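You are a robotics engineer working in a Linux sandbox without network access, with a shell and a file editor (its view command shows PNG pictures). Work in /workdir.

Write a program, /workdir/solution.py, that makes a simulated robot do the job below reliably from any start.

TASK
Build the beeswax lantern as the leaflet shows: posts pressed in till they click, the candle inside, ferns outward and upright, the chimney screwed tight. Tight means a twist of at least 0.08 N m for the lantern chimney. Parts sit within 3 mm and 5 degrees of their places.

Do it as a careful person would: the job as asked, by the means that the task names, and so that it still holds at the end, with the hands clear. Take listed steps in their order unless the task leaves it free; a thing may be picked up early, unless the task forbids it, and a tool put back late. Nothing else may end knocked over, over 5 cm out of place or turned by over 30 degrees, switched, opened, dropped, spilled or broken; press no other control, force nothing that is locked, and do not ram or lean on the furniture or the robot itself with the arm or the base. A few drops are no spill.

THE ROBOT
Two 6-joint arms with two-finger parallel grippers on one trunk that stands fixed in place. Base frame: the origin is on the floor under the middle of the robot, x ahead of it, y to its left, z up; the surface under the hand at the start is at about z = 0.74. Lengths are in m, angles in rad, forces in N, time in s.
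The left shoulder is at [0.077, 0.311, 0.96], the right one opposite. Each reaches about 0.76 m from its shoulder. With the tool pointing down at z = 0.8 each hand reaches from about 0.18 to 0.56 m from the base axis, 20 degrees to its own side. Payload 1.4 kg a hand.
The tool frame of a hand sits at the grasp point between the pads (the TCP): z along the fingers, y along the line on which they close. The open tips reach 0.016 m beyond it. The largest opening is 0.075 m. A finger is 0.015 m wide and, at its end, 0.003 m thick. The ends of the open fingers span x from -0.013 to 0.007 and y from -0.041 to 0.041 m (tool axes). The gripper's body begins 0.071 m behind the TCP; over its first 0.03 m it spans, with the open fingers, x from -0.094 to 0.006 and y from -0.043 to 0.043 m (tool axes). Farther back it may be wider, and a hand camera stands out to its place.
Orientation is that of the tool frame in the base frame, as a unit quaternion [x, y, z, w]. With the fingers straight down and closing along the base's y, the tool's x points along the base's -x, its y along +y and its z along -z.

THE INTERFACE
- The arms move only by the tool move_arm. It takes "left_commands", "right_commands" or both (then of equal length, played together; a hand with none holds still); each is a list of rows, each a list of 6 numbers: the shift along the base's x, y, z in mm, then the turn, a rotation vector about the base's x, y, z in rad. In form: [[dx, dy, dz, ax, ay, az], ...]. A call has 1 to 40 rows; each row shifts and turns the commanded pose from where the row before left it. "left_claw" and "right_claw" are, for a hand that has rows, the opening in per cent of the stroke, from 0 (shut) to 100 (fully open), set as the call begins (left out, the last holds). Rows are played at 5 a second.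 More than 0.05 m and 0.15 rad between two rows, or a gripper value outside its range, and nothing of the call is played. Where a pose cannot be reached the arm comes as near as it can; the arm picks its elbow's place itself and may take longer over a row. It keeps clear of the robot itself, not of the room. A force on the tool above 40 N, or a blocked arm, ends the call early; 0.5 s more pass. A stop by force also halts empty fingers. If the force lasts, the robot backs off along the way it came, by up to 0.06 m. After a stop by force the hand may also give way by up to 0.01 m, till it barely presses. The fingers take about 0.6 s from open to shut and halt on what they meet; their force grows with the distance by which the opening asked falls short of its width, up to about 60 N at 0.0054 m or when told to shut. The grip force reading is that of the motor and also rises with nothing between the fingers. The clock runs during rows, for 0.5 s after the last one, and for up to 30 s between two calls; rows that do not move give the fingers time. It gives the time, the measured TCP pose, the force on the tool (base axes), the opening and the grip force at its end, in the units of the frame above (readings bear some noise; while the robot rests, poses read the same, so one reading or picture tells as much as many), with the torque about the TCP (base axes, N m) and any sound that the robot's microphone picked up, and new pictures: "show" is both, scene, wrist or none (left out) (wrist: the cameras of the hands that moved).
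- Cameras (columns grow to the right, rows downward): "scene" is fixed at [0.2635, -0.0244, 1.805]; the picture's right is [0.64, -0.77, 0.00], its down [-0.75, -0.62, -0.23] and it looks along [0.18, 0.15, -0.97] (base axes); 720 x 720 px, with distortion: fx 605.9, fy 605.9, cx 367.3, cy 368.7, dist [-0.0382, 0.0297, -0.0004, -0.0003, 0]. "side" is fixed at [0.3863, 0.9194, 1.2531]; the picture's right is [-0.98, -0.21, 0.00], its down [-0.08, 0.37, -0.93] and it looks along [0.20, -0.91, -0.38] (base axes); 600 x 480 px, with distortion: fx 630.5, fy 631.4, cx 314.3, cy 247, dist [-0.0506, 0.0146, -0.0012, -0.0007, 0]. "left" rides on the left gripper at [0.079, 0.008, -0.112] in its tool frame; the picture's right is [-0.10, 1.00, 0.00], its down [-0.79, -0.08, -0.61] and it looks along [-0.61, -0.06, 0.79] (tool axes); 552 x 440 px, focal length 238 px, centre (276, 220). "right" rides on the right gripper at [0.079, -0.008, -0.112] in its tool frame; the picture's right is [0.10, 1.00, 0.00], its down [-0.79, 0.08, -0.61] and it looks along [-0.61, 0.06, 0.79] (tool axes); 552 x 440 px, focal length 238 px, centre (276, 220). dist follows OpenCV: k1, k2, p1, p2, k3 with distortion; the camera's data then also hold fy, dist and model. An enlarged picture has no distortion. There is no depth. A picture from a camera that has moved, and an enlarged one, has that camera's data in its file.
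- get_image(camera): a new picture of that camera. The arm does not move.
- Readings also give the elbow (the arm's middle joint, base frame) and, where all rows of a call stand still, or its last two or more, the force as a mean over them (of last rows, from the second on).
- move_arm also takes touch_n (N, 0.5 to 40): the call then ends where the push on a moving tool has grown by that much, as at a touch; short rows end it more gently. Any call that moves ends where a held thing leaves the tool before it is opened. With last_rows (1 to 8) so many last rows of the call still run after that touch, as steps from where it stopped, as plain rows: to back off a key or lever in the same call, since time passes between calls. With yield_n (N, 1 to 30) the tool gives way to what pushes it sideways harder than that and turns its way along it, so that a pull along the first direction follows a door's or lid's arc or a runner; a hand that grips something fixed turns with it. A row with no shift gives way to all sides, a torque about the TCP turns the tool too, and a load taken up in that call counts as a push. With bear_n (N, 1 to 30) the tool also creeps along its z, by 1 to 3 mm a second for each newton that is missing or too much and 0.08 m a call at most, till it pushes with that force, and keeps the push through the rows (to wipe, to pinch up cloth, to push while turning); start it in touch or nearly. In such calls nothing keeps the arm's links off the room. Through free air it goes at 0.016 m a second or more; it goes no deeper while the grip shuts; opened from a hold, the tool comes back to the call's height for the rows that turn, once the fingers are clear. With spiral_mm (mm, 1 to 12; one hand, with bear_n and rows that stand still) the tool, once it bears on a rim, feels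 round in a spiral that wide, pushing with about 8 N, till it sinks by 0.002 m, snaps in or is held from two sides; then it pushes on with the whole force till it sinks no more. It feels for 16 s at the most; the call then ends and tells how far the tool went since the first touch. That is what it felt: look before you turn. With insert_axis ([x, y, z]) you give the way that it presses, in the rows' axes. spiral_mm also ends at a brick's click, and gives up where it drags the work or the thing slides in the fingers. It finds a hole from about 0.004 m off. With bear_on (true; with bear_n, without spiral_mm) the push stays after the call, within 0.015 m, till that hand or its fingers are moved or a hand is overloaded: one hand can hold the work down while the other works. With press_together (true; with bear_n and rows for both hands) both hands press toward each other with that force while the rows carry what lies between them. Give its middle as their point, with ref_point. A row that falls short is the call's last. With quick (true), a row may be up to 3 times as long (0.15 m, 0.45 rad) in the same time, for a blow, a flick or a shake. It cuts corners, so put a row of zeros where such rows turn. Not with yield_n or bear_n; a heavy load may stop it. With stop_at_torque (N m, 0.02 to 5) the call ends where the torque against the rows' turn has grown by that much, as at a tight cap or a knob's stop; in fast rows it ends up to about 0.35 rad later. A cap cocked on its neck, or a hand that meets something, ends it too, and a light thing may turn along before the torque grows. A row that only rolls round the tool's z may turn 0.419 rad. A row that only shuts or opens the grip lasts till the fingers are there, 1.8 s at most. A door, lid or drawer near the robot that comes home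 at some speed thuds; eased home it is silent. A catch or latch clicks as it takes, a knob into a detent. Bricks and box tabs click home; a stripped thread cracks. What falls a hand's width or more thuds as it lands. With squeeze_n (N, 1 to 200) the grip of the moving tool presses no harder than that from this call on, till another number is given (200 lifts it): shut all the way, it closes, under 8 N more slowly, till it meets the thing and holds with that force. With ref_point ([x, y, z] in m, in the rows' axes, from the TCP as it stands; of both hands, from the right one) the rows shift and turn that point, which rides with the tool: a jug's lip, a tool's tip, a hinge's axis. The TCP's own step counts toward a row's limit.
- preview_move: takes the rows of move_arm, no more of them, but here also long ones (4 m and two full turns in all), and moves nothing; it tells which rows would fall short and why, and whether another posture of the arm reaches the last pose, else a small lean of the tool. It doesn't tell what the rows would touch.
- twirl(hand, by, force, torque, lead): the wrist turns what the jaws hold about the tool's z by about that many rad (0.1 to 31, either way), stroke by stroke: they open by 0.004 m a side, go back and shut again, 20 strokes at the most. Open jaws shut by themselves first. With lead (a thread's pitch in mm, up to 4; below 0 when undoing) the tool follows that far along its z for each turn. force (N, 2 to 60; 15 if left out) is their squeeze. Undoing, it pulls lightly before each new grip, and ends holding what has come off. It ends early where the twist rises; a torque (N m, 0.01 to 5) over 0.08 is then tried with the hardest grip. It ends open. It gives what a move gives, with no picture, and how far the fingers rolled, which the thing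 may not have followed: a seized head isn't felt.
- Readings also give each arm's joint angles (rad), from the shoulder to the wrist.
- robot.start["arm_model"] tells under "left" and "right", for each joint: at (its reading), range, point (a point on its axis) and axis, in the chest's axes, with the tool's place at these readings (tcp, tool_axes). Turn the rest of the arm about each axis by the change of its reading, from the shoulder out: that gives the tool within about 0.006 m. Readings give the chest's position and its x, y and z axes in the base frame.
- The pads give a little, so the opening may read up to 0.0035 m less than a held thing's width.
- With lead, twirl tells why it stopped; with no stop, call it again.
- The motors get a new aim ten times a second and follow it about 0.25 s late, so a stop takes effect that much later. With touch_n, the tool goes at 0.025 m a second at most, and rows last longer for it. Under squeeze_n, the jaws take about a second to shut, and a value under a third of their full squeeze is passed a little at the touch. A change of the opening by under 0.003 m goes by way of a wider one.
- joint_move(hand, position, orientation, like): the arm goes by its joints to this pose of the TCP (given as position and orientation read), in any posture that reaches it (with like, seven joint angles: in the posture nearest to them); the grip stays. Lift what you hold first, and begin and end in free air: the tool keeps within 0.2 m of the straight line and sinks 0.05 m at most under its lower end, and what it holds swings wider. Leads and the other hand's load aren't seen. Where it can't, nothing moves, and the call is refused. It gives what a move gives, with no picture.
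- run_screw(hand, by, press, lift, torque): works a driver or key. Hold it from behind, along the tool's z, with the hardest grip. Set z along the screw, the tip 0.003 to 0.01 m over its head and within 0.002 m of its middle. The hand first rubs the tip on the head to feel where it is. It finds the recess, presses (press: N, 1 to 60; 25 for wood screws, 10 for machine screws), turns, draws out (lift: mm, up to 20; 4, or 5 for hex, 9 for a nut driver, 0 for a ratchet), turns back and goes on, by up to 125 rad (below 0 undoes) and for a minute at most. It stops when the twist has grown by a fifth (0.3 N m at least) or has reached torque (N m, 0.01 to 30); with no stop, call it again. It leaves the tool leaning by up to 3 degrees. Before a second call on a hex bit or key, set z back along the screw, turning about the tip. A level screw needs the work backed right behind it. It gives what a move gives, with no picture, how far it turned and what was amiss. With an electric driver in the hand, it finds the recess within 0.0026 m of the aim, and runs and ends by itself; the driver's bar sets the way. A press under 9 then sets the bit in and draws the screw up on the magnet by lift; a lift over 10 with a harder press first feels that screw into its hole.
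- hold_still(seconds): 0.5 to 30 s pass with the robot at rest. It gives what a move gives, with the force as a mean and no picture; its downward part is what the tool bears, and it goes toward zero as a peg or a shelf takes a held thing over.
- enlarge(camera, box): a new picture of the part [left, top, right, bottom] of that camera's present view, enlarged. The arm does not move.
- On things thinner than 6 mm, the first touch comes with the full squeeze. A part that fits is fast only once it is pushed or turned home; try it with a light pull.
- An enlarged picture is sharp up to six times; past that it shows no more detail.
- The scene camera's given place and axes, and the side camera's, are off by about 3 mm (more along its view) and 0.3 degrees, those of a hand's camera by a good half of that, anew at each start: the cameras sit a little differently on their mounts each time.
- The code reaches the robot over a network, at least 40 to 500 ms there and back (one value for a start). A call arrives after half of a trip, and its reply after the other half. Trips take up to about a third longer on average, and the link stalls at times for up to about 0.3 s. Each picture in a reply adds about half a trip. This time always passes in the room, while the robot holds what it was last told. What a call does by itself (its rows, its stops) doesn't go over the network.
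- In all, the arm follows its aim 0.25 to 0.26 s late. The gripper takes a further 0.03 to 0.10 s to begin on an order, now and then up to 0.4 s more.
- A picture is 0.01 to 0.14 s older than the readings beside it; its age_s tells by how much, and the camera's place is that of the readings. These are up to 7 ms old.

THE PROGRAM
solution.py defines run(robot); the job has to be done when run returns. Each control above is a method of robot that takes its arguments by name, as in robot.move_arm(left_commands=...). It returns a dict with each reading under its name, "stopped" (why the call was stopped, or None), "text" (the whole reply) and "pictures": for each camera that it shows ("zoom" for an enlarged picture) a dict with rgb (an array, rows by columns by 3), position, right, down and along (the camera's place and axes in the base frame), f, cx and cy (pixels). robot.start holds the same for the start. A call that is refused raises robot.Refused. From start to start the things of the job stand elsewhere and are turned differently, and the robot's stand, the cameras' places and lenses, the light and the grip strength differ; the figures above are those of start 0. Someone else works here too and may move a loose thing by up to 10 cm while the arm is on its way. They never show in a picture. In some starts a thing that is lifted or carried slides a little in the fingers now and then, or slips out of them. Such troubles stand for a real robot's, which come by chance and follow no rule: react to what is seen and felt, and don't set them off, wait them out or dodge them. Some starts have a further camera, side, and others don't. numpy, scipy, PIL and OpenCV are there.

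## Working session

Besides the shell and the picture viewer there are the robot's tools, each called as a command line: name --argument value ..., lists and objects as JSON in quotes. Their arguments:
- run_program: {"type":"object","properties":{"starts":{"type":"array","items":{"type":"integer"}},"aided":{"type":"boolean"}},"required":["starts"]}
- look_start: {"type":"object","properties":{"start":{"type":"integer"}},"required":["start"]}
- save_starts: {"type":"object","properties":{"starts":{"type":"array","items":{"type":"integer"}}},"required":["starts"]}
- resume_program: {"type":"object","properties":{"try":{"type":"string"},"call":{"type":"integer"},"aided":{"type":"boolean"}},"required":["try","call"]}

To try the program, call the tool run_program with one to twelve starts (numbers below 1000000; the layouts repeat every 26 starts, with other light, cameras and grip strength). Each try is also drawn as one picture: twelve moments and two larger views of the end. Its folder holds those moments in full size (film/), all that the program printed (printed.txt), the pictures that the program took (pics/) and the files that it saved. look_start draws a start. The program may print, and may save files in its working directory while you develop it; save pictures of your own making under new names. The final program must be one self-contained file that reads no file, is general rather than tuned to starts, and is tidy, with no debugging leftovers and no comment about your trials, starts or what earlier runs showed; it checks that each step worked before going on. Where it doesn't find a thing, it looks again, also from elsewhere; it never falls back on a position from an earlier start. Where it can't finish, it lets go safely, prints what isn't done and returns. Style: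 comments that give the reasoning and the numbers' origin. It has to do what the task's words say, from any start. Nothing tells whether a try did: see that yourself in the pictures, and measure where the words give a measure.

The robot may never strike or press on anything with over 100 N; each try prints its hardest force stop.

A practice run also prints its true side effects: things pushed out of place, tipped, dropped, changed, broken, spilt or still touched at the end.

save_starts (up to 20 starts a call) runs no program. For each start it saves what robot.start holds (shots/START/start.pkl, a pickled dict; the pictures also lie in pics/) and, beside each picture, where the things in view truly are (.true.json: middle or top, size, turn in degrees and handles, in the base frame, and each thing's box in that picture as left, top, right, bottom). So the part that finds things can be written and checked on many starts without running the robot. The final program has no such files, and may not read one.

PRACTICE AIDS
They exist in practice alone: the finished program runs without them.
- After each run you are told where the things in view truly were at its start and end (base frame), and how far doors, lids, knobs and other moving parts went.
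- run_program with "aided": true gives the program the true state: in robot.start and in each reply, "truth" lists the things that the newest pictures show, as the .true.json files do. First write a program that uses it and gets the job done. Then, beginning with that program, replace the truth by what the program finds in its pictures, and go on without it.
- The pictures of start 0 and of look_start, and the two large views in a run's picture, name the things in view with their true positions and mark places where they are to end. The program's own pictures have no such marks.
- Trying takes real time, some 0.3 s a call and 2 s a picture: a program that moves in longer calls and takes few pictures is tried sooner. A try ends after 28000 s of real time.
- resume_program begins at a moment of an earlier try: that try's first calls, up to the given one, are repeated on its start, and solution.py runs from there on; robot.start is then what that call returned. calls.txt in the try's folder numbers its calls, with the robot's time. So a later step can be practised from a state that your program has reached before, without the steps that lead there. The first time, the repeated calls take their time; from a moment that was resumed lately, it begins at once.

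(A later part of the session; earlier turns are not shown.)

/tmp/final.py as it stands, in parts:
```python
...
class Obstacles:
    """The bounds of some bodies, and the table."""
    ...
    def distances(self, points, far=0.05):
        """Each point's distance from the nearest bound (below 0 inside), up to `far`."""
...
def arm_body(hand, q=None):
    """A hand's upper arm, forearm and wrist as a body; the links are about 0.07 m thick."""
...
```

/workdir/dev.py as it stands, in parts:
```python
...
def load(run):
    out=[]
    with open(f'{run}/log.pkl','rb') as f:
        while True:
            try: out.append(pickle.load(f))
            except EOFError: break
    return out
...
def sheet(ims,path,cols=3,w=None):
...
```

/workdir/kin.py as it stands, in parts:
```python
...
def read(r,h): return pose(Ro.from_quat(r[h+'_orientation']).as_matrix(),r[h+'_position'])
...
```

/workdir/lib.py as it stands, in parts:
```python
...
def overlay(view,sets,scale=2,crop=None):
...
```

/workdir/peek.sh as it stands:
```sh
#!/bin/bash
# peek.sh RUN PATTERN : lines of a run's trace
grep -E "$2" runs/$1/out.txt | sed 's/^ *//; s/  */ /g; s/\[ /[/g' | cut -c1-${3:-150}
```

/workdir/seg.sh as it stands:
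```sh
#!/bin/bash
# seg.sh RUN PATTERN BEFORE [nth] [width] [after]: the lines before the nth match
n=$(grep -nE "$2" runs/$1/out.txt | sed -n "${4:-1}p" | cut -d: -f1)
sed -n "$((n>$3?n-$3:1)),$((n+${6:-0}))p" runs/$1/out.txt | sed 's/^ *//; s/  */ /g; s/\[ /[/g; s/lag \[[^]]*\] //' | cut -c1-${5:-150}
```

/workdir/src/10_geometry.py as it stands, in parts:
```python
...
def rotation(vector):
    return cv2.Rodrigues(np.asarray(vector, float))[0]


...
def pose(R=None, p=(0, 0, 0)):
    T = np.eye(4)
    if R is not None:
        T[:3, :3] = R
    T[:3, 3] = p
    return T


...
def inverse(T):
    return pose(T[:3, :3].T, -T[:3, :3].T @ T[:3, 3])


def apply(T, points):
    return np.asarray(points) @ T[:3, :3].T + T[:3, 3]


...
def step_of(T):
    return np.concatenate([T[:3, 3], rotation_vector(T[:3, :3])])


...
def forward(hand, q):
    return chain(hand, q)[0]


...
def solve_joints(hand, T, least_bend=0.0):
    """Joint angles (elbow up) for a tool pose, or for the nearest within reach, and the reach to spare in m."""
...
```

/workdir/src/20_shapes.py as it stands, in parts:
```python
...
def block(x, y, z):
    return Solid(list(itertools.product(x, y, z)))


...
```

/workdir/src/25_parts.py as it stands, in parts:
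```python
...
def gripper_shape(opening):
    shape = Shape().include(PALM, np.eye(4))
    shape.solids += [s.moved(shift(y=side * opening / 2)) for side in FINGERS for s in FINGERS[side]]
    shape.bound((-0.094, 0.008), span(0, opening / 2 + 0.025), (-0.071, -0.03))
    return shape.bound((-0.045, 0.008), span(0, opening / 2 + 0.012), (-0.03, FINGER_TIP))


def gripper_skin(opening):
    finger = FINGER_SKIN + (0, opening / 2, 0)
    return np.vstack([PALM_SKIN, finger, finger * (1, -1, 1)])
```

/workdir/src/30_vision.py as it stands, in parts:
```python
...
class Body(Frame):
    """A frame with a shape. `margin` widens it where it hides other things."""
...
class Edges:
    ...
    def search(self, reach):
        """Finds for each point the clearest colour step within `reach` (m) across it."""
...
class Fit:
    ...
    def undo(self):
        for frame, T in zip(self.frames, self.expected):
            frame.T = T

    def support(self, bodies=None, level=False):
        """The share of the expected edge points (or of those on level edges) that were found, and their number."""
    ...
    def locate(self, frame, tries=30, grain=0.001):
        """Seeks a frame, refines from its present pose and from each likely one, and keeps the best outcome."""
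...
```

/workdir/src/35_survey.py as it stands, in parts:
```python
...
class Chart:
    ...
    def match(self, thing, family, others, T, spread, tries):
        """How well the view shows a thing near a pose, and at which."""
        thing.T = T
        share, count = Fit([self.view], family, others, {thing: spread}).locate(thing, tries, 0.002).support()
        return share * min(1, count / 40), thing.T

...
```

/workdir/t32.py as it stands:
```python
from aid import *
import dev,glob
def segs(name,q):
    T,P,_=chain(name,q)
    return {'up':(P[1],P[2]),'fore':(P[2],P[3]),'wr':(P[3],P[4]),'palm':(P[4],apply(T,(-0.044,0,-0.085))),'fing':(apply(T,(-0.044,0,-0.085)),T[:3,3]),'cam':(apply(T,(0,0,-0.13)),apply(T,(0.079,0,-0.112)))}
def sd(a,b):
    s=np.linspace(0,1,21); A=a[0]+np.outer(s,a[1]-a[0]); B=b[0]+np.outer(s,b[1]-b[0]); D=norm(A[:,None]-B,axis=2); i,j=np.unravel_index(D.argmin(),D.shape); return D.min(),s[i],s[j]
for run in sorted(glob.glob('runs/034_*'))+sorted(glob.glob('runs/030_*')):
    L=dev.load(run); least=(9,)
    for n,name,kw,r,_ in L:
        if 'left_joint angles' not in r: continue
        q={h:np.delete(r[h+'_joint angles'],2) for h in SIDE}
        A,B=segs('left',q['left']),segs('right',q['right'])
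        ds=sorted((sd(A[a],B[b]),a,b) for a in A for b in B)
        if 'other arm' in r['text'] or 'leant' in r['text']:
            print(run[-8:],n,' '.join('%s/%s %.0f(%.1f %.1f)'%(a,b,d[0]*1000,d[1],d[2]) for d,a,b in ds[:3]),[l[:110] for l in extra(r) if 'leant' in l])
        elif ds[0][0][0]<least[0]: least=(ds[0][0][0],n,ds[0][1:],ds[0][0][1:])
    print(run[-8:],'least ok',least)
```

```bash
cd /workdir; cat > t33.py <<'E'
from aid import *
import dev,glob,re
exec(open('t32.py').read().split('for run in')[0].split('import dev,glob')[1])
class H: pass
def mk(name,q,w):
    h=Body('hand',forward(name,q),shape=gripper_shape(w)); h.name=name; h.q=q; return h
for run,N in (('034_start218',188),('034_start221',210),('034_start227',67)):
    L={n:(name,kw,r) for n,name,kw,r,_ in dev.load('runs/'+run)}
    name,kw,r=L[N]; row=int(re.search(r'row (\d+)',r['text']).group(1))
    k=N-1
    while L[k][0]=='move_arm' and 'right_commands' in L[k][1] and len(L[k][1]['right_commands'])==40: k-=1
    while 'right_joint angles' not in L[k][2]: k-=1
    T=forward('right',np.delete(L[k][2]['right_joint angles'],2))
    rows=sum([L[i][1]['right_commands'] for i in range(k+1,N+1) if L[i][0]=='move_arm'],[]); row+=len(rows)-len(kw['right_commands'])
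    ql=np.delete(r['left_joint angles'],2); o=mk('left',ql,0.0174); ob=Obstacles([o,arm_body(o)],table=False)
    print(run,len(rows),row)
    for i,x in enumerate(rows):
        T=pose(rotation(x[3:])@T[:3,:3],T[:3,3]+np.array(x[:3])/1000)
        if -6<i+1-row<7:
            q=solve_joints('right',T)[0]; A,B=segs('left',ql),segs('right',q); ds=sorted((sd(A[a],B[b]),a,b) for a in A for b in B)
            print(i+1,(T[:3,3]*1000).round(),'mine %.0f'%(ob.distances(apply(T,gripper_skin(0.075)),0.2).min()*1000),' '.join('%s/%s %.0f(%.1f %.1f)'%(a,b,d[0]*1000,d[1],d[2]) for d,a,b in ds[:2]))
E
python3 t33.py
```

```text
034_start218 40 26
21 [ 296. -221. 1045.] mine 109 fing/fing 211(0.0 1.0) palm/fing 211(1.0 1.0)
22 [ 290. -207. 1044.] mine 95 fing/fing 195(0.0 1.0) palm/fing 195(1.0 1.0)
23 [ 283. -193. 1043.] mine 80 fing/fing 180(0.0 1.0) palm/fing 180(1.0 1.0)
24 [ 275. -179. 1042.] mine 65 fing/fing 166(0.0 1.0) palm/fing 166(1.0 1.0)
25 [ 267. -166. 1041.] mine 50 fing/fing 152(0.0 1.0) palm/fing 152(1.0 1.0)
26 [ 258. -154. 1040.] mine 34 palm/fing 140(1.0 1.0) fing/fing 140(0.0 1.0)
27 [ 249. -143. 1039.] mine 24 palm/fing 129(1.0 1.0) fing/fing 129(0.0 1.0)
28 [ 240. -135. 1038.] mine 20 palm/fing 121(0.9 1.0) fing/fing 122(0.0 1.0)
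29 [ 234. -129. 1037.] mine 15 palm/fing 116(0.9 1.0) fing/fing 117(0.0 1.0)
30 [ 229. -124. 1037.] mine 8 palm/fing 113(0.9 1.0) fing/fing 113(0.0 1.0)
31 [ 225. -121. 1037.] mine 2 palm/fing 110(0.9 1.0) fing/fing 111(0.0 1.0)
32 [ 221. -117. 1036.] mine 3 palm/fing 108(0.9 1.0) fing/fing 109(0.0 1.0)
034_start221 40 30
25 [ 244. -141. 1041.] mine 5 palm/fing 122(0.9 1.0) fing/fing 123(0.0 1.0)
26 [ 241. -138. 1041.] mine 5 palm/fing 119(0.9 1.0) fing/fing 120(0.0 1.0)
27 [ 237. -134. 1040.] mine 8 palm/fing 117(0.8 1.0) fing/fing 118(0.0 1.0)
28 [ 234. -131. 1040.] mine 9 palm/fing 115(0.8 1.0) fing/fing 116(0.0 1.0)
29 [ 230. -127. 1040.] mine 11 palm/fing 113(0.8 1.0) fing/fing 114(0.0 1.0)
30 [ 227. -124. 1040.] mine 11 palm/fing 112(0.8 1.0) fing/fing 113(0.0 1.0)
31 [ 223. -121. 1039.] mine 10 palm/fing 111(0.8 1.0) fing/fing 112(0.0 1.0)
32 [ 219. -118. 1039.] mine 9 palm/fing 110(0.8 1.0) fing/fing 111(0.0 1.0)
33 [ 214. -114. 1039.] mine 9 palm/fing 109(0.8 1.0) fing/fing 111(0.0 1.0)
34 [ 210. -111. 1039.] mine 13 palm/fing 109(0.8 1.0) fing/fing 111(0.0 1.0)
35 [ 207. -108. 1038.] mine 18 palm/fing 109(0.8 1.0) fing/fing 111(0.0 1.0)
36 [ 203. -105. 1038.] mine 20 palm/fing 110(0.8 1.0) fing/fing 111(0.0 1.0)
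034_start227 76 61
56 [ 203.  -11. 1163.] mine 16 fore/fing 99(0.4 1.0) up/fing 142(1.0 1.0)
57 [ 204.   -7. 1149.] mine 14 fore/fing 92(0.4 1.0) up/fing 135(1.0 1.0)
58 [ 205.   -5. 1135.] mine 14 fore/fing 87(0.4 1.0) up/fing 130(1.0 1.0)
59 [ 207.   -3. 1121.] mine 15 fore/fing 85(0.4 1.0) up/fing 127(1.0 1.0)
60 [ 208.   -2. 1107.] mine 17 fore/fing 85(0.4 1.0) up/fing 126(1.0 1.0)
61 [ 209.   -1. 1093.] mine 18 fore/fing 88(0.4 1.0) up/fing 128(1.0 1.0)
62 [ 209.   -1. 1080.] mine 13 fore/fing 92(0.4 0.9) fore/palm 121(0.4 1.0)
63 [ 210.   -2. 1068.] mine 12 fore/fing 95(0.4 0.7) fore/palm 117(0.4 1.0)
64 [ 210.   -2. 1059.] mine 6 fore/fing 98(0.4 0.6) fore/palm 113(0.4 1.0)
65 [ 210.   -3. 1050.] mine 6 fore/fing 101(0.4 0.5) fore/palm 111(0.4 1.0)
66 [ 210.   -4. 1041.] mine 7 fore/fing 103(0.4 0.4) fore/palm 110(0.4 1.0)
67 [ 210.   -6. 1032.] mine 9 fore/fing 106(0.4 0.3) fore/palm 109(0.4 1.0)
```

```bash
cd /workdir; cat > t34.py <<'E'
from aid import *
import dev,glob,re
trunk=Obstacles([Body('trunk',np.eye(4))],table=False)
for run in sorted(glob.glob('runs/034_*'))+sorted(glob.glob('runs/033_*'))+sorted(glob.glob('runs/030_*')):
    L=dev.load(run); least=(9,); seen=0
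    for n,name,kw,r,_ in L:
        if 'left_joint angles' not in r: continue
        for h in SIDE:
            q=np.delete(r[h+'_joint angles'],2); T=forward(h,q); sk=gripper_skin(r[h+'_gripper_width']); d=trunk.distances(apply(T,sk),0.2); k=d.argmin()
            s='%d %s tcp %s near %.0f at %s (world %s) z %s x %s'%(n,h[0],(T[:3,3]*1000).round(),d[k]*1000,(sk[k]*1000).round(),(apply(T,sk[k])*1000).round(),T[:3,2].round(2),T[:3,0].round(2))
            if "robot's body" in r['text'] and h+' hand out' in r['text']:
                seen+=1
                if seen<3 or seen%30==0: print(run[5:],'HIT',s)
            elif d[k]<least[0] and not seen: least=(d[k],s)
    print(run[5:],'ok',least[1])
E
python3 t34.py | sed 's/  */ /g; s/\[ /[/g; s/\. / /g; s/\.\]/]/g' | cut -c1-200; ./seg.sh 034_start218 "robot's body" 14 1 200 2
```

```text
034_start208 ok 25 r tcp [298 -89 778] near 3 at [104 21 -123] (world [171 -76 879]) z [0.19 0.03 -0.98] x [-0.98 -0.04 -0.19]
034_start209 HIT 53 l tcp [254 -57 780] near 37 at [8 -49 -66] (world [205 -46 846]) z [-0.01 -0.09 -1 ] x [-0.05 0.99 -0.09]
034_start209 ok 32 r tcp [246 143 770] near 5 at [104 21 -123] (world [173 37 870]) z [0.08 0.19 -0.98] x [-0.42 -0.88 -0.21]
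034_start212 HIT 49 l tcp [261 -49 778] near 45 at [8 -49 -66] (world [213 -46 844]) z [-0.02 -0.02 -1 ] x [-0.12 0.99 -0.01]
034_start212 ok 34 l tcp [250 -48 772] near 24 at [8 -44 -98] (world [192 -22 859]) z [0.14 -0.21 -0.97] x [-0.02 0.98 -0.21]
034_start214 HIT 32 r tcp [268 -35 777] near 50 at [8 49 -66] (world [218 -52 840]) z [0.01 0.18 -0.98] x [-0.05 -0.98 -0.18]
034_start214 ok 8 l tcp [248 466 1020] near 35 at [-92 62 -66] (world [263 565 1101]) z [0.16 0.12 -0.98] x [-0.73 -0.66 -0.19]
034_start218 HIT 555 l tcp [211 134 835] near -9 at [-55 -50 -41] (world [159 83 879]) z [-0.01 -0.05 -1 ] x [0.04 1 -0.05]
034_start218 HIT 559 l tcp [211 133 834] near -9 at [-55 -50 -41] (world [159 83 879]) z [-0.01 -0.05 -1 ] x [0.04 1 -0.05]
034_start218 HIT 624 l tcp [212 131 834] near -8 at [-55 -50 -41] (world [160 81 878]) z [0 -0.06 -1 ] x [0.04 1 -0.06]
034_start218 HIT 693 l tcp [213 130 831] near -9 at [-15 -53 -50] (world [159 121 881]) z [0.01 -0.06 -1 ] x [0.04 1 -0.06]
034_start218 HIT 761 l tcp [214 129 828] near -9 at [-58 -53 -50] (world [159 76 881]) z [0.01 -0.07 -1 ] x [0.03 1 -0.07]
034_start218 HIT 830 l tcp [213 130 830] near -9 at [-26 -53 -50] (world [159 109 880]) z [0.01 -0.06 -1 ] x [0.03 1 -0.06]
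034_start218 ok 552 l tcp [211 132 840] near -7 at [-13 -50 -41] (world [161 123 883]) z [-0.01 -0.05 -1 ] x [0.05 1 -0.06]
034_start219 ok 680 r tcp [212 -152 953] near 29 at [104 21 -123] (world [179 -307 917]) z [0.04 0.89 -0.46] x [-0.07 -0.45 -0.89]
034_start221 ok 696 l tcp [258 464 1023] near 37 at [-92 62 -66] (world [274 563 1106]) z [0.15 0.13 -0.98] x [-0.73 -0.66 -0.2 ]
034_start224 HIT 29 r tcp [261 -23 779] near 43 at [8 49 -66] (world [211 -32 844]) z [0.01 0.09 -1 ] x [-0.11 -0.99 -0.09]
034_start224 ok 13 r tcp [253 -467 1020] near 35 at [-92 -62 -66] (world [263 -565 1103]) z [0.19 -0.13 -0.97] x [-0.71 0.67 -0.23]
034_start227 ok 81 r tcp [260 -482 1025] near 24 at [-92 -62 -66] (world [282 -576 1110]) z [0.21 -0.13 -0.97] x [-0.78 0.57 -0.24]
034_start228 ok 501 l tcp [256 471 1026] near 32 at [-92 63 -66] (world [273 568 1110]) z [0.18 0.13 -0.97] x [-0.75 -0.62 -0.22]
034_start230 ok 359 r tcp [315 -61 815] near 28 at [104 21 -123] (world [196 -136 896]) z [0.24 0.23 -0.94] x [-0.73 -0.6 -0.34]
034_start233 ok 571 r tcp [237 138 809] near 10 at [8 58 -66] (world [178 126 873]) z [0.01 0.2 -0.98] x [-0.15 -0.97 -0.2 ]
033_start160 HIT 46 r tcp [259 -30 779] near 44 at [8 49 -66] (world [212 -38 847]) z [-0.03 0.06 -1 ] x [-0.07 -1 -0.05]
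033_start160 HIT 48 r tcp [257 -30 780] near 42 at [8 49 -66] (world [210 -39 847]) z [-0.03 0.05 -1 ] x [-0.06 -1 -0.05]
033_start160 ok 15 l tcp [260 469 1014] near 30 at [-92 62 -66] (world [273 570 1094]) z [0.15 0.1 -0.98] x [-0.72 -0.67 -0.18]
033_start162 HIT 29 r tcp [263 -45 777] near 46 at [8 49 -66] (world [214 -63 840]) z [0.01 0.18 -0.98] x [-0.03 -0.98 -0.18]
033_start162 ok 13 r tcp [248 -462 1017] near 39 at [-92 -62 -66] (world [266 -561 1099]) z [0.12 -0.13 -0.98] x [-0.73 0.66 -0.18]
033_start176 ok 0 l tcp [227 503 997] near 35 at [-92 63 -66] (world [319 565 1063]) z [-0 0.01 -1 ] x [-1 -0 0]
033_start21 ok 53 l tcp [253 472 1021] near 35 at [-92 53 -66] (world [275 565 1102]) z [0.16 0.11 -0.98] x [-0.73 -0.66 -0.19]
030_start160 HIT 77 r tcp [260 -28 784] near 48 at [8 44 -98] (world [216 -62 877]) z [0 0.27 -0.96] x [-0.01 -0.96 -0.27]
030_start160 ok 9 l tcp [175 537 1015] near -34 at [-92 62 -66] (world [143 634 1095]) z [0.1 0.16 -0.98] x [-0.36 -0.91 -0.19]
030_start162 ok 9 r tcp [166 -527 1023] near -24 at [-92 -62 -66] (world [142 -624 1105]) z [0.08 -0.17 -0.98] x [-0.41 0.89 -0.19]
030_start163 ok 3 l tcp [164 527 1022] near -25 at [-92 62 -66] (world [141 625 1104]) z [0.07 0.17 -0.98] x [-0.41 -0.89 -0.18]
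030_start176 ok 264 r tcp [218 -575 1124] near -58 at [-92 -62 -66] (world [175 -658 1213]) z [0.2 -0.3 -0.93] x [-0.31 0.88 -0.35]
> attempt(.) #548
> mount_chimney() #548
> mount(chimney,.,0.003,(0.0006,0.0006,0.0012,0.012,0.012,0.05),(2)) #548
> fetch(chimney,.,.,0.031) #548
> take(left,chimney,grip(tilt -0)) #548
> reach_for(left,chimney,grip(tilt -0)) #548
> travel(right,[252 -461 1020]) #548
#550 r [251.2 -460.6 1016.4] F [2.6 -0.2 1.5] w 0.0748 0.1 
> travel(left,[215 143 845]) #550
> withdraw(left) #550
#551 l [355.3 -33.3 933.6] F [-0.6 -0.6 -0.9] w 0.0559 0.0 
#552 l claw 0.066 [213.9 142.3 841. ] F [-1.5 -0.3 1.7] w 0.0664 0.0 
> look(left,chimney) #552
fit 147 locate chimney 0.92/160 | hand [0.1, 0.0, -0.4, -1.4, 1.4, -0.0] chimney [0.5, 0.3, -0.0, -0.5, -0.5, -0.2]
#556 l [212.9 144. 835.5] F [0.5 -0.3 0. ] w 0.0664 0.0 ["left hand out of reach, approached as far as the arm can: row 1 (row 1: the arm would meet the robot's body; short by 0.003 m and 0.0 rad)"]
> look(left,chimney) #556
fit 148 locate chimney 0.86/160 | hand [0.2, 0.3, 0.0, -0.4, 0.1, 0.0] chimney [0.4, -0.6, 0.0, -0.2, 0.0, 1.0]
```

```bash
cd /workdir; ./seg.sh 034_start228 "roof has moved" 52 1 200 0 | grep -v "^> \(travel\|withdraw\)"; ./peek.sh 034_start228 "^ *fit.*roof" 170 | tail -22
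```

```text
fit 143 locate pane holder 0.77/210 | hand [-0.1, -0.1, -0.1, 1.0, -0.5, 0.1] pane holder [-0.2, 0.3, -0.0, 1.6, 0.6, 0.2]
#544 r [376. -272.2 773.2] F [-0.4 0.6 1.7] w 0.0226 0.2 
steer True 1 [0.4 -0.5 1.1 -1.5 -3.2 1.1]
#546 r [376.6 -271.8 772.3] F [0. -0.4 -0.9] w 0.0226 0.1 
> pinch(right,pane holder,grip(tilt -0)) #546
#547 r claw 0.000 [376.9 -271.8 772.3] F [0.7 -0.3 0.2] w 0.0163 52.3 
#548 r [413. -235.1 772.2] F [-2.8 -0.5 -0.2] w 0.0163 52.0 
> let_go(right,grip(tilt -0)) #548
#549 r [411.3 -235.6 772.2] F [-0.6 -0.3 -0.7] w 0.0163 51.9 
#550 r claw 0.023 [411.1 -235.6 771.7] F [0.8 -0.4 0.3] w 0.0224 0.1 
#551 r [410.1 -235.5 787.4] F [-0.5 0.4 -0.8] w 0.0224 0.0 
#552 r [409.1 -235.6 806.5] F [0.6 0.7 -0.7] w 0.0224 0.0 
> look(right,pane holder) #552
fit 144 locate pane holder 0.85/210 | hand [0.0, 0.0, 0.2, 1.5, -0.3, -0.0] pane holder [0.9, -0.8, 0.1, 2.3, 0.6, -1.9]
#555 l [251.4 460.6 1021.9] F [1.5 0.6 -0.4] w 0.0753 0.1 
CHECKPOINT 12 555 04:00:27
> attempt(.) #555
> mount_roof() #555
> mount(roof,.,0.01,(0.0008,0.0008,0.0012,0.015,0.015,0.01),(3,6)) #555
> fetch(roof,.,.,0.038) #555
> take(left,roof,grip(tilt 35)) #555
> reach_for(left,roof,grip(tilt 35)) #555
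#556 r [249.1 -461.6 1020.8] F [0.2 0. -0.4] w 0.0224 0.0 
#557 l claw 0.059 [646.2 362.5 822.1] F [-3.9 -0.6 0. ] w 0.0589 0.0 
> look(left,roof) #557
fit 145 locate roof 0.94/404 | roof [-1.9, 0.1, 0.3, 4.1, 1.6, 6.0]
#560 l [658.9 364.3 786.7] F [-4.4 -0.7 0.5] w 0.0589 0.2 
> look(left,roof) #560
fit 146 locate roof 0.93/375 | hand [0.0, -0.1, 0.0, -0.3, 0.3, 0.2] roof [0.0, 0.1, 0.1, -0.5, -0.4, -0.6]
steer True 2 [0.6 -0.2 0.5 -6.4 -6.6 -0.7]
#565 l [661. 365.3 771. ] F [-0.2 -0.7 0.6] w 0.0589 0.0 
steer True 2 [0.2 -0.3 -0.9 -3. 2. 1.6]
> pinch(left,roof,grip(tilt 35)) #567
#568 l claw 0.000 [661.4 365.8 769.9] F [-0.1 0.9 0.9] w 0.0453 51.7 
#569 l [654.1 364.4 780.6] F [-1. -0.6 -2.3] w 0.0453 52.0 
#570 l [654.9 365.4 797.1] F [-1.2 -0.7 -2.2] w 0.0453 50.8 
= (left,.)
> insert(left,.,0.01,(0.0008,0.0008,0.0012,0.015,0.015,0.01),0.028) #570
#571 l [365.5 -27.1 927. ] F [0.1 0.1 0.1] w 0.0455 50.4 
> vantage(right,[371 -72 887],.,.,.,0.75) #571
#572 r claw 0.075 [326.8 -174. 956.5] F [1.1 0. 0.5] w 0.0749 0.1 
= True
> sight(left,.,0.01) #572
fit 147 locate base 1.00/7 candle 0.00/0 post 0.73/342 pane 0.56/216 | hand [-0.3, -0.4, -0.1, -0.7, -2.8, 2.5] base [-0.1, -0.4, -0.0, 0.9, -1.3, 1.4]
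fit 148 locate base 1.00/13 candle 0.93/37 post 0.74/229 pane 0.60/96 | hand [0.6, -0.0, -0.1, -0.2, -0.5, 0.6] base [-0.1, 0.7, 0.0, -0.7, -0.2, 0.9]
fit 149 locate roof 0.37/347 | roof [-0.9, -1.4, -5.8, 9.0, -1.9, -1.3]
fit 150 locate roof 0.32/652 | roof [-0.6, 0.5, 1.3, 27.2, 30.3, -6.0]
!! TROUBLE the roof has moved in the fingers
fit 145 locate roof 0.94/404 | roof [-1.9, 0.1, 0.3, 4.1, 1.6, 6.0]
fit 146 locate roof 0.93/375 | hand [0.0, -0.1, 0.0, -0.3, 0.3, 0.2] roof [0.0, 0.1, 0.1, -0.5, -0.4, -0.6]
fit 149 locate roof 0.37/347 | roof [-0.9, -1.4, -5.8, 9.0, -1.9, -1.3]
fit 150 locate roof 0.32/652 | roof [-0.6, 0.5, 1.3, 27.2, 30.3, -6.0]
fit 153 locate roof 0.28/338 | roof [-0.0, 3.7, -7.5, 2.9, 51.1, -3.1]
fit 154 locate roof 0.24/663 | roof [-8.6, 0.3, 0.3, 7.3, 14.9, -2.5]
fit 157 locate roof 0.27/340 | roof [-0.9, 3.7, -7.8, 0.0, 52.6, -1.4]
fit 158 locate roof 0.30/627 | roof [-12.7, -0.4, 7.1, -1.9, 26.4, 0.7]
fit 161 locate roof 0.30/350 | roof [-2.7, -0.5, -9.6, 4.9, 56.2, -2.1]
fit 162 locate roof 0.26/697 | roof [1.6, -0.1, -0.7, 0.9, 1.2, -1.6]
fit 165 locate roof 0.29/340 | roof [-0.9, 3.8, -8.1, 0.4, 60.6, -1.2]
fit 166 locate roof 0.28/647 | roof [1.0, -0.2, 6.5, -2.9, 25.6, 2.5]
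```

```bash
cd /workdir; cat >> aid.py <<'E'
def show(run,*numbers,scale=1.3,out='/workdir/v/f.jpg',cols=2):
    ims=[]
    for n in numbers:
        fit=pickle.load(open('/workdir/runs/%s/fit%03d.pkl'%(run,n),'rb')); ims+=[overlay(v,fit,scale) for v in fit.views]
    sheet(ims,out,cols)
E
python3 -c "
from aid import *
show('034_start228',150)"
```

```text
(no output)
```

View /workdir/v/f.jpg

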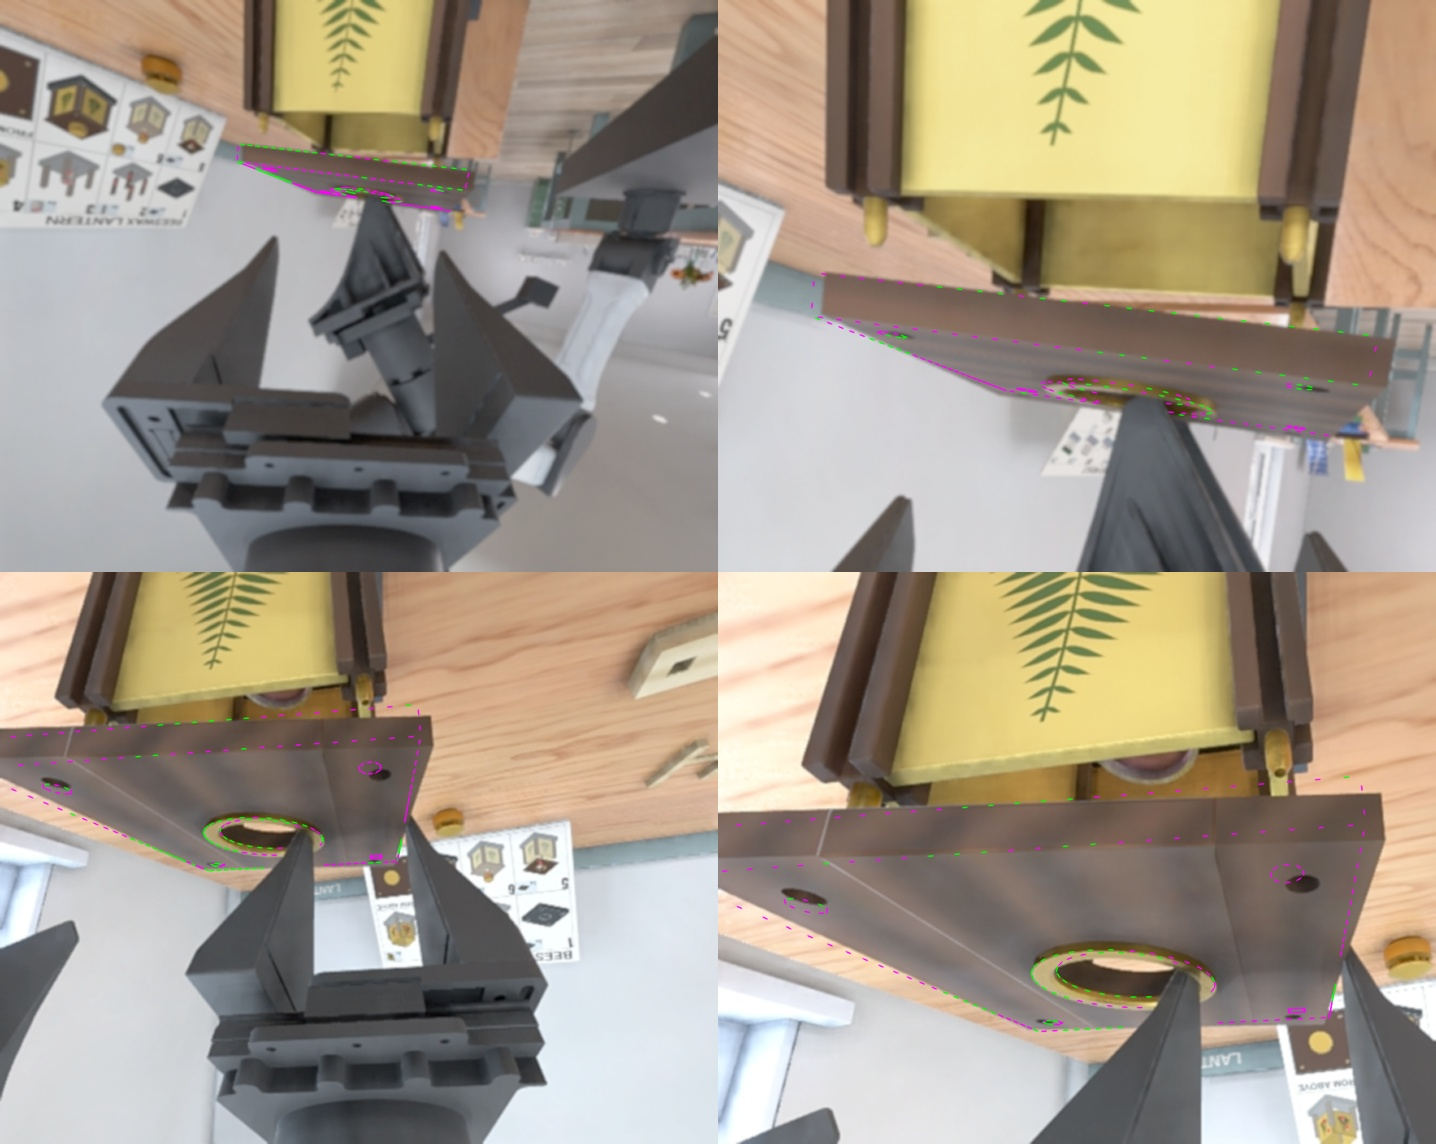

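```bash
cd /workdir; cat > t35.py <<'E'
from aid import *
import glob,re
for run in sorted(glob.glob('runs/034_*')):
    ns=[int(m.group(1)) for l in open(run+'/out.txt') for m in [re.match(r' *fit (\d+) locate roof \S+ \| (roof.*)?$',l.rstrip()+' ' if l.rstrip().endswith('|') else l.rstrip())] if m]
    done=0
    for n in ns:
        f=pickle.load(open('%s/fit%03d.pkl'%(run,n),'rb')); part=f.bodies[0]
        if part.parent is None or len(f.views)<4: continue
        s0=f.support()[0]; f.undo(); T0=part.T
        back=part.T[:3,:3].T; carry=np.block([[back, back @ np.cross(np.eye(3), part.T[:3, 3]).T], [np.zeros((3, 3)), back]])
        g=Fit(f.views,[part],f.screens,{part:carry@np.diag(np.square([.003,.001,.005,.04,.04,.03]))@carry.T}).locate(part)
        print(run[-3:],n,'%.2f -> %.2f'%(s0,g.support()[0]),(step_of(part.T@inverse(T0))*1000).round(1),'grip tilt',round(np.degrees(np.arccos(-part.T[2,2]))))
        done+=1
        if done>1: break
E
python3 t35.py
```

```text
208 180 0.84 -> 0.82 [-0.   0.1 -0.2  8.8 -5.3 17.6] grip tilt 15
208 185 0.84 -> 0.85 [-0.1  0.1 -0.2  8.3 -4.3 17.5] grip tilt 15
209 131 0.77 -> 0.79 [ -0.1   0.5   0.7  -1.2   4.8 -12.5] grip tilt 46
209 136 0.84 -> 0.84 [-0.4  0.1  0.7  2.3  0.7 -9.5] grip tilt 46
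212 187 0.93 -> 0.93 [ -0.1  -0.    0.2 -10.7   1.2 -31. ] grip tilt 26
212 192 0.95 -> 0.95 [ -0.1   0.    0.2 -11.3   0.5 -31.1] grip tilt 26
214 177 0.80 -> 0.91 [-0.5 -1.1  1.4 29.3  2.2 27.4] grip tilt 44
214 182 0.78 -> 0.85 [-0.7 -0.9  1.5 21.9  0.1 24.7] grip tilt 44
218 139 0.93 -> 0.93 [-0.  -0.2 -0.1 -6.4  2.4 17. ] grip tilt 27
218 144 0.93 -> 0.93 [ 0.2  0.2 -0.6 -4.9  2.3 15. ] grip tilt 26
219 163 0.79 -> 0.78 [ -0.2   0.1   0.6 -13.7   1.4 -14.4] grip tilt 36
219 168 0.77 -> 0.77 [ -0.3   0.1   0.5 -13.5  -0.1 -15.8] grip tilt 35
221 214 0.79 -> 0.79 [ -0.2  -0.1   0.5 -18.    0.4 -24.9] grip tilt 24
221 219 0.76 -> 0.80 [ -0.1  -0.    0.7 -18.3   6.6 -24.3] grip tilt 25
224 144 0.40 -> 0.80 [ -2.1   0.5   3.2 -33.5   4.3 -60. ] grip tilt 45
224 149 0.45 -> 0.77 [ -1.8   1.2   3.3 -28.6   0.9 -58.5] grip tilt 45
228 150 0.32 -> 0.80 [-3.8  0.5 -2.8 -7.8 27.4 68.7] grip tilt 37
228 154 0.24 -> 0.33 [  4.   -3.3 -12.5  51.2  29.1  43.2] grip tilt 40
230 196 0.74 -> 0.76 [ 0.7  0.1 -1.3 23.3  6.8 32.8] grip tilt 35
230 201 0.79 -> 0.81 [ 0.6 -0.1 -1.2 21.7  2.9 33.2] grip tilt 34
233 168 0.79 -> 0.88 [ -1.3   0.4   2.5 -25.2  -0.9 -43.2] grip tilt 46
233 173 0.84 -> 0.86 [ -1.1   0.4   2.  -16.9  -1.  -39.2] grip tilt 46
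```

```bash
cd /workdir; ./seg.sh 034_start212 "pane is not in its place" 44 1 170 0 | grep -v "^> \(travel\|withdraw\)"; echo; ./seg.sh 034_start212 "pane is not in its place" 0 3 170 32 | grep -v "^> \(travel\|withdraw\)" | grep -v MATCH
```

```text
steer True 3 [-0.8 0.4 -0.5 -11.4 -3.7 8.6]
> sight(right,.,0.11) #455
fit 137 locate base 0.00/0 candle 0.96/69 post 0.87/390 pane 0.89/27 | hand [-0.1, -0.1, -0.0, 0.2, 0.7, 0.0] base [-0.1, 0.3, -0.0, 0.5, -1.0, 1.6]
fit 138 locate base 0.77/123 candle 0.96/136 post 0.88/359 pane 0.83/100 | hand [-0.3, -0.2, -0.0, 0.9, 0.9, -0.3] base [0.5, -0.5, -0.0, -0.3, 1.0, -1.9]
fit 139 locate pane 0.95/122 | pane [-0.6, -0.0, -2.2, 1.1, -10.5, -0.1]
fit 140 locate pane 0.80/257 | pane [0.3, 0.2, 2.5, 0.3, 8.4, 0.5]
fit 141 refine base 0.78/125 candle 0.96/205 post 0.87/760 pane 0.84/382 | pane [0.1, 0.0, 0.3, 0.2, -2.5, 2.0] hand [-0.2, -0.2, -0.1, 1.1, 0.9, 0.3] hand [-0.4, -0.3, 0
off [-0.7 0.3 114.7 -10. -5.4 9.1]
steer False 6 [-0.6 0.2 0.4 -11.9 -1.4 8.4]
steer True 1 [0.6 0.2 -0.6 -9. -1.2 -3.8]
> sink(right,.) #466
#467 r [265.8 -60. 955. ] F [0.7 1.5 0. ] w 0.0037 50.1 
#468 r [265.7 -59.9 943. ] F [0.3 -0.8 -0.3] w 0.0037 50.0 
#469 r [265.4 -60. 926.7] F [-0.7 0.4 0.9] w 0.0037 49.6 
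#470 r [265.3 -59.6 903.7] F [0.6 0.5 0.2] w 0.0037 49.8 
#471 r [265.5 -59.5 880.4] F [0. -0.6 0.6] w 0.0037 50.3 
#472 r [265.4 -59.2 857.3] F [0.1 0.3 0.4] w 0.0037 49.9 
= True
> press(right,.,3) #472
#473 r [265.5 -59.1 857. ] F [0.1 1.3 3.8] w 0.0037 50.2 
off [-1. 0.4 0.7 -0.2 7.7 2.8]
> let_go(right,grip(tilt -0)) #473
#474 r [265.3 -59.5 857.1] F [-0.9 -0.6 0.4] w 0.0037 49.7 
#475 r claw 0.013 [265.8 -59.3 856.6] F [1.5 1.5 0.3] w 0.0134 0.0 
#476 r [266.3 -60.3 897.9] F [-0.1 0. -1.1] w 0.0134 0.1 
> is_home(right,pane,.) #476
> gauge(.,pane,.) #476
fit 142 locate base 0.91/114 candle 0.95/136 post 0.89/679 pane 0.79/321 | base [-0.2, 0.0, -0.1, -0.5, 0.2, 0.6] pane [0.1, 0.3, 2.5, 0.9, 0.5, 3.4] hand [0.3, -0.0, 0.5
= 0.0025
#481 r [250.7 -462. 1019. ] F [0.8 -1.6 0.5] w 0.0134 0.0 
> inspect(left,base) #481
> vantage(left,[317 -46 753],.,base,.) #481
#482 l claw 0.075 [334.1 77.8 867. ] F [0. 0.5 1.1] w 0.0747 0.2 
= True
> look(left,base) #482
fit 143 locate base 0.59/234 candle 0.95/125 post 0.85/508 pane 0.72/32 | hand [0.6, 0.0, 0.2, 0.7, 0.8, -0.0] base [0.3, 0.3, 0.0, 0.2, 0.5, -1.4]
fit 144 locate base 0.59/234 candle 0.95/125 post 0.85/508 pane 0.72/32 | hand [0.6, 0.0, 0.2, 0.7, 0.8, -0.0] base [0.3, 0.3, 0.0, 0.2, 0.5, -1.4]
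fit 145 locate base 0.59/234 candle 0.95/125 post 0.84/508 pane 0.72/32 | hand [0.2, -0.0, 0.3, 0.1, 0.5, -0.1] base [0.6, 0.8, 0.1, 0.8, 0.7, -1.1]
> gauge(.,pane,.) #484
fit 146 locate base 0.57/175 candle 0.93/136 post 0.83/584 pane 0.76/62 | base [0.0, -0.1, 0.1, 0.1, -0.0, -0.3] pane [-0.0, -0.0, -0.2, -0.1, -0.6, 1.8]
= 0.0023
= .
!! TROUBLE the pane is not in its place

> attempt(.) #2
> look_round() #2
> survey() #2
#3 l [250.9 460. 1019.8] F [-0.5 0.6 0.3] w 0.0751 0.1 
#4 r [251.5 -459.9 1019. ] F [0.4 -0.4 -1.5] w 0.075 0.0 
FIND base 0.88 [594 2 740] -96
FIND roof 0.73 [613 289 750] -97
FIND candle 0.75 [282 -229 740] -90
FIND chimney 0.61 [468 154 740] -90
FIND pane holder 0.85 [553 -265 740] -62
FIND post holder 0.63 [411 355 740] -95
FIND roof rest 0.78 [552 367 740] -90
> inspect(left,base) #5
> vantage(left,[594 2 753],.,base,.) #5
#6 l claw 0.075 [485.4 -30. 824.7] F [-0.5 1.5 1. ] w 0.0751 0.1 
= True
> look(left,base) #6
fit 1 locate base 0.56/343 | hand [-3.9, 6.0, -3.9, -37.2, -41.0, 65.0] base [-0.8, 0.5, -0.0, -0.2, -0.3, 37.3]
fit 2 locate base 0.22/379 | hand [-7.1, -1.7, 12.4, -8.0, -2.7, -7.2] base [0.5, -2.0, -0.0, 0.1, 0.0, -30.7]
fit 3 locate base 0.35/333 | hand [-5.6, 4.1, 4.1, -22.8, -30.7, 15.6] base [1.6, -4.1, 0.0, -0.5, -0.5, 56.0]
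#9 l [251.8 460.2 1020.1] F [1.6 0.8 0.9] w 0.0751 0.1 
> inspect(right,base) #9
> vantage(right,[594 3 753],.,base,.) #9
#10 r claw 0.075 [538. -27.7 866.7] F [-1.9 -1.5 -0.2] w 0.075 0.1 
= True
> look(right,base) #10
fit 4 locate base 0.66/448 | hand [-6.0, 2.4, -0.5, 4.2, 10.1, -41.4] base [1.3, -0.4, -0.0, 0.1, 0.4, -10.2]
```

```bash
cd /workdir; ./seg.sh 034_start212 "pane is not in its place" 0 1 170 110 | grep -v "^> \(travel\|withdraw\)" | grep -v "MATCH\|^fit\|^#\|^steer" | head -40; for r in runs/034_*; do echo -n "${r: -3} "; awk '/> gauge/{g=$0; getline; getline; sub(/ *> gauge\(.,/,"",g); printf "%s%s ", substr(g,1,2), $2*1000}' $r/out.txt; echo; done
```

```text
!! TROUBLE the pane is not in its place
!! TROUBLE the pane is not in its place
> survey() #486
> mount_pane() #488
> mount(pane,.,0.11,(0.0006,0.0004,0.0012,0.025,0.014,0.006),(3)) #488
> fetch(pane,.,.,0.138) #488
> take(right,pane,grip(tilt 10)) #488
> reach_for(right,pane,grip(tilt 10)) #488
> look(right,pane) #489
> look(right,pane) #492
> pinch(right,pane,grip(tilt 10)) #498
= (right,.)
> insert(right,.,0.11,(0.0006,0.0004,0.0012,0.025,0.014,0.006),0.028) #500
> vantage(left,[265 -48 876],.,.,.,0.75) #502
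= True
> sight(right,.,0.11) #504
off [3.1 1.5 133.3 5.4 -7.1 9.2]
> sight(right,.,0.11) #511
off [-0.2 0.3 114.2 -7.4 -10.9 -2.7]
> sink(right,.) #529
= True
> press(right,.,3) #535
off [0.8 -0. 0.1 -1.6 -2.3 3.8]
> let_go(right,grip(tilt 10)) #536
> is_home(right,pane,.) #539
> gauge(.,pane,.) #539
= -0.0
= True
CHECKPOINT 10 544 04:00:52
> attempt(.) #544
> mount_pane() #544
> bring_rack() #544
> slide_rack([496 -264 740]) #544
> drag(pane holder,.,[496 -264 740]) #544
> reach_for(right,pane holder,grip(tilt -0)) #544
> look(right,pane holder) #547
> look(right,pane holder) #550
> pinch(right,pane holder,grip(tilt -0)) #560
> let_go(right,grip(tilt -0)) #563
208 po-0.5 po-0.3 po0 po-0.4 ca0.1 pa-0.3 pa-0.1 pa0.9 pa0 ro0.2 ch0.3 ch1 
209 po-0.1 po0.2 po0 po0.2 ca0.3 pa0.4 pa0.7 pa0 pa0.1 ro0.3 ch0.4 ch0.9 
212 po0.6 po0 po-0.2 po-0.1 ca0.1 pa0 pa0.2 pa2.5 pa2.3 pa0 pa0 ro0.5 ch0.7 ch1 
214 po-0.3 po0.1 po-0.8 po-0.3 ca0.1 pa0.4 pa0.3 pa-0.1 pa-0.1 ro-0.1 ch0.1 ch0.5 
218 po0.1 po0.2 po0.2 po0 ca0.2 pa0.1 pa0.4 pa0.9 pa0.1 ro0.4 
219 po-0.4 po-0.1 po-0.4 po-0.2 ca0.2 pa0 pa0.2 pa1 pa0.2 ro0.3 ch0.2 ch0.8 
221 po0.1 po1.9 po-0.3 po-0.3 ca0.1 pa0.3 pa0.4 pa0.2 pa0.3 ro0.3 ch0.5 ch2.2 ch0 ch2 
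224 po-0.5 po-0.4 po-0.5 po-0.3 ca0.1 pa-0.3 pa-0.5 pa-0.4 pa0.1 ro0 ch0.1 ch0.1 
227 
228 po-0.2 po0.1 po0.2 po-0.2 ca0.1 pa0.1 pa0.1 pa0.3 pa0.4 
230 po-0.7 po-0.4 po-0.2 po-0.6 ca0.2 pa1.1 pa0.4 pa-0.4 pa0.4 ro0.5 ch0.6 ch1.1 
233 po-0.8 po-0.3 po-0.6 po-0.2 ca0.2 pa-0.2 pa-0.3 pa-0.3 pa-0.6 ro0.1 ch0.2 ch0.8 
```

```bash
cd /workdir; awk '/> screw/{p=1} p' runs/034_start221/out.txt | sed 's/^ *//; s/  */ /g; s/\[ /[/g; s/lag \[[^]]*\] //' | grep -v "^> \(travel\|withdraw\)\|MATCH" | grep -E "^>|^!!|^=|^fit|steer" | cut -c1-190 | head -70; python3 - <<'E'
from aid import *
import dev
for run in ('034_start221','034_start208','034_start224'):
    L=dev.load('runs/'+run); out=''; on=False
    for n,name,kw,r,_ in L:
        if kw.get('squeeze_n')==10: on=True; out+='\n #%d w%.4f:'%(n,r['right_gripper_width'])
        elif on and kw.get('right_claw',0)>0: on=False
        elif on and 'right_torque' in r: out+=' %.2f'%r['right_torque'][2]
    print(run,out)
E
```

```text
> screw() #779
> reach_for(right,chimney,grip(tilt -0)) #779
> look(right,chimney) #781
fit 235 locate base 0.00/32 roof 0.73/203 candle 0.00/0 chimney 0.82/160 post 0.00/0 pane 0.00/0 | hand [0.1, 0.2, 0.8, 0.9, -6.5, 0.2] base [0.1, 0.3, 0.0, -2.4, -1.5, 1.7]
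> look(right,chimney) #784
fit 236 locate base 0.00/31 roof 0.74/191 candle 0.00/0 chimney 0.83/160 post 0.00/0 pane 0.00/0 | hand [-0.1, 0.1, 0.5, 0.2, -1.3, -0.2] base [0.5, -0.1, 0.1, -1.0, -0.5, -2.8]
steer True 1 [0.8 0.6 0.7 3. -1.3 -2.1]
steer True 4 [0.8 0.1 -0.4 2.8 -4.4 -3.1]
steer True 1 [-0.6 -0.6 0.1 2.6 -7.7 -1.5]
> pinch(right,chimney,grip(tilt -0)) #794
> let_go(right,grip(tilt -0)) #804
steer True 1 [-0.4 0.6 0.7 -2.8 -7.1 12.6]
> pinch(right,chimney,grip(tilt -0)) #808
> let_go(right,grip(tilt -0)) #818
steer True 3 [-0.1 -0.1 -0.1 -1.4 -5.7 -10.4]
> pinch(right,chimney,grip(tilt -0)) #824
> let_go(right,grip(tilt -0)) #834
steer True 2 [-0.1 0.3 0.2 1.9 -2. -1.4]
> pinch(right,chimney,grip(tilt -0)) #839
> let_go(right,grip(tilt -0)) #849
steer True 2 [0.1 0.1 -0.1 -3.6 -6.5 8. ]
> pinch(right,chimney,grip(tilt -0)) #854
> let_go(right,grip(tilt -0)) #864
steer True 2 [-0.5 0.3 -0. 1.4 -8.4 20.6]
> pinch(right,chimney,grip(tilt -0)) #869
> let_go(right,grip(tilt -0)) #879
steer True 3 [-0.4 0.3 0. -3.7 -3.6 17.7]
> pinch(right,chimney,grip(tilt -0)) #885
> let_go(right,grip(tilt -0)) #901
steer True 7 [-0.2 0.3 0.2 0.1 -0.8 -19. ]
> pinch(right,chimney,grip(tilt -0)) #911
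> let_go(right,grip(tilt -0)) #913
> is_home(right,chimney,.) #916
> gauge(.,chimney,.) #916
fit 237 locate base 0.66/47 roof 0.75/133 candle 0.00/0 chimney 0.78/160 post 0.59/5 pane 0.00/0 | base [-0.1, 0.1, 0.0, 0.5, 0.3, -1.5] chimney [0.1, 0.2, 2.2, 7.8, -24.4, 0.1] hand [0.1, 0
= 0.0022
> inspect(left,base) #919
> vantage(left,[324 -60 754],.,base,.) #919
= True
> look(left,base) #920
fit 238 locate base 0.56/137 roof 0.45/49 candle 0.00/0 chimney 0.00/0 post 0.89/314 pane 0.53/5 | hand [0.7, -0.3, 0.8, 2.0, -1.1, -3.1] base [-1.2, 0.4, 0.1, 0.9, 3.3, 2.7]
fit 239 locate base 0.57/137 roof 0.45/49 candle 0.00/0 chimney 0.00/0 post 0.88/314 pane 0.52/5 | hand [0.7, -0.3, 0.8, 2.0, -1.1, -3.0] base [-1.2, 0.4, 0.1, 0.9, 3.3, 2.6]
fit 240 locate base 0.56/136 roof 0.45/49 candle 0.00/0 chimney 0.00/0 post 0.89/314 pane 0.54/5 | hand [0.6, 0.1, 0.4, 1.1, -0.9, -2.3] base [-1.9, 0.6, 0.1, 1.2, 5.1, 3.3]
> gauge(.,chimney,.) #922
fit 241 locate base 0.59/68 roof 0.41/54 candle 0.00/0 chimney 0.00/0 post 0.87/210 pane 0.34/9 | base [-0.0, 0.0, -0.0, -0.0, -0.1, 0.9]
= inf
= False
!! TROUBLE the chimney is not tight
> survey() #924
> screw() #926
> reach_for(right,chimney,grip(tilt -0)) #926
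> look(right,chimney) #927
fit 242 locate base 0.72/29 roof 0.83/200 candle 0.00/0 chimney 0.74/160 post 0.00/0 pane 0.00/0 | hand [-0.0, 0.0, -0.0, 3.3, -1.0, -0.1] base [0.7, -0.3, -0.0, -1.2, 0.7, -6.4]
> look(right,chimney) #930
fit 243 locate base 0.76/29 roof 0.81/187 candle 0.00/0 chimney 0.77/160 post 0.00/0 pane 0.00/0 | hand [0.0, 0.0, 0.2, 2.2, 0.2, 0.0] base [-0.1, -0.1, 0.0, -1.4, 1.6, -0.1]
steer True 1 [0.1 -0.1 1.2 8.9 -6. 6.8]
steer True 1 [0.3 0.7 0.6 -1.4 -2. -1.2]
steer True 1 [-0.2 0.2 -0.2 -2.3 -2.7 27.3]
> pinch(right,chimney,grip(tilt -0)) #937
> let_go(right,grip(tilt -0)) #939
> is_home(right,chimney,.) #942
> gauge(.,chimney,.) #942
fit 244 locate base 0.71/47 roof 0.77/141 candle 0.00/0 chimney 0.79/160 post 0.39/5 pane 0.00/0 | base [-0.2, 0.0, 0.0, 0.8, -0.6, 3.3] chimney [-0.2, 0.4, 2.0, 13.7, -22.3, 0.1] hand [0.2,
= 0.002
= True
> clear_hands() #944
034_start221 
 #795 w0.0509: 0.07 0.04 0.06 0.05 0.05 0.03 0.04 0.02 0.02 -0.02
 #809 w0.0511: 0.06 0.04 0.02 0.08 0.02 0.09 0.03 0.01 0.04 -0.01
 #825 w0.0507: 0.01 0.05 0.04 0.02 0.03 0.04 0.01 0.02 0.02 0.08
 #840 w0.0516: 0.03 0.04 0.03 0.06 0.07 0.02 0.02 0.04 0.02 0.05
 #855 w0.0510: 0.00 0.01 0.05 0.06 0.03 0.05 0.04 0.05 0.05 0.04
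 #870 w0.0513: 0.04 0.00 0.03 0.01 0.05 0.05 0.06 0.06 0.05 0.07
 #886 w0.0515: 0.07 0.02 0.02 0.02 0.02 0.02 0.03 0.13 0.14 0.12 0.17 0.12 0.18 0.18 0.21 0.08
 #912 w0.0501: 0.39 0.08
 #938 w0.0504: 0.35 0.07
034_start208 
 #710 w0.0499: 0.05 0.05 0.01 0.07 0.06 0.01 0.01 0.03 0.00 -0.02
 #724 w0.0512: 0.06 0.05 0.03 0.08 0.02 0.05 0.05 0.04 0.09 0.00
 #741 w0.0508: 0.03 0.08 0.02 0.01 0.04 0.05 0.03 0.02 0.03 -0.02
 #754 w0.0515: -0.02 0.04 0.07 0.00 0.03 0.07 0.05 0.06 0.01 0.01
 #767 w0.0512: 0.02 0.03 0.07 0.04 0.02 0.04 0.01 0.07 0.05 0.03
 #782 w0.0509: 0.05 0.05 0.02 0.00 0.00 0.02 0.04 0.04 0.01 0.03
 #799 w0.0516: 0.03 0.03 0.06 0.02 0.05 0.05 0.09 0.11 0.16 0.16 0.16 0.16 0.17 0.17 0.28 0.06
034_start224 
 #666 w0.0518: 0.05 0.00 0.04 0.04 0.08 0.06 0.04 -0.02 0.03 -0.02
 #683 w0.0509: 0.00 0.01 0.02 0.08 0.03 0.06 0.03 0.03 0.03 0.03
 #696 w0.0514: 0.01 0.02 0.02 0.08 0.06 0.03 0.04 0.01 0.06 0.01
 #709 w0.0515: 0.05 0.03 0.06 0.06 0.04 0.05 0.01 0.08 0.06 0.05
 #723 w0.0504: 0.00 0.01 0.00 0.03 0.06 0.06 0.06 0.01 0.05 0.00
 #737 w0.0516: 0.01 0.01 0.05 0.03 -0.01 0.05 0.07 0.03 0.05 0.00
 #752 w0.0506: -0.02 0.06 0.03 0.03 0.06 0.02 0.03 0.10 0.15 0.01
 #768 w0.0515: 0.11 0.13 0.25 0.39 0.01
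```

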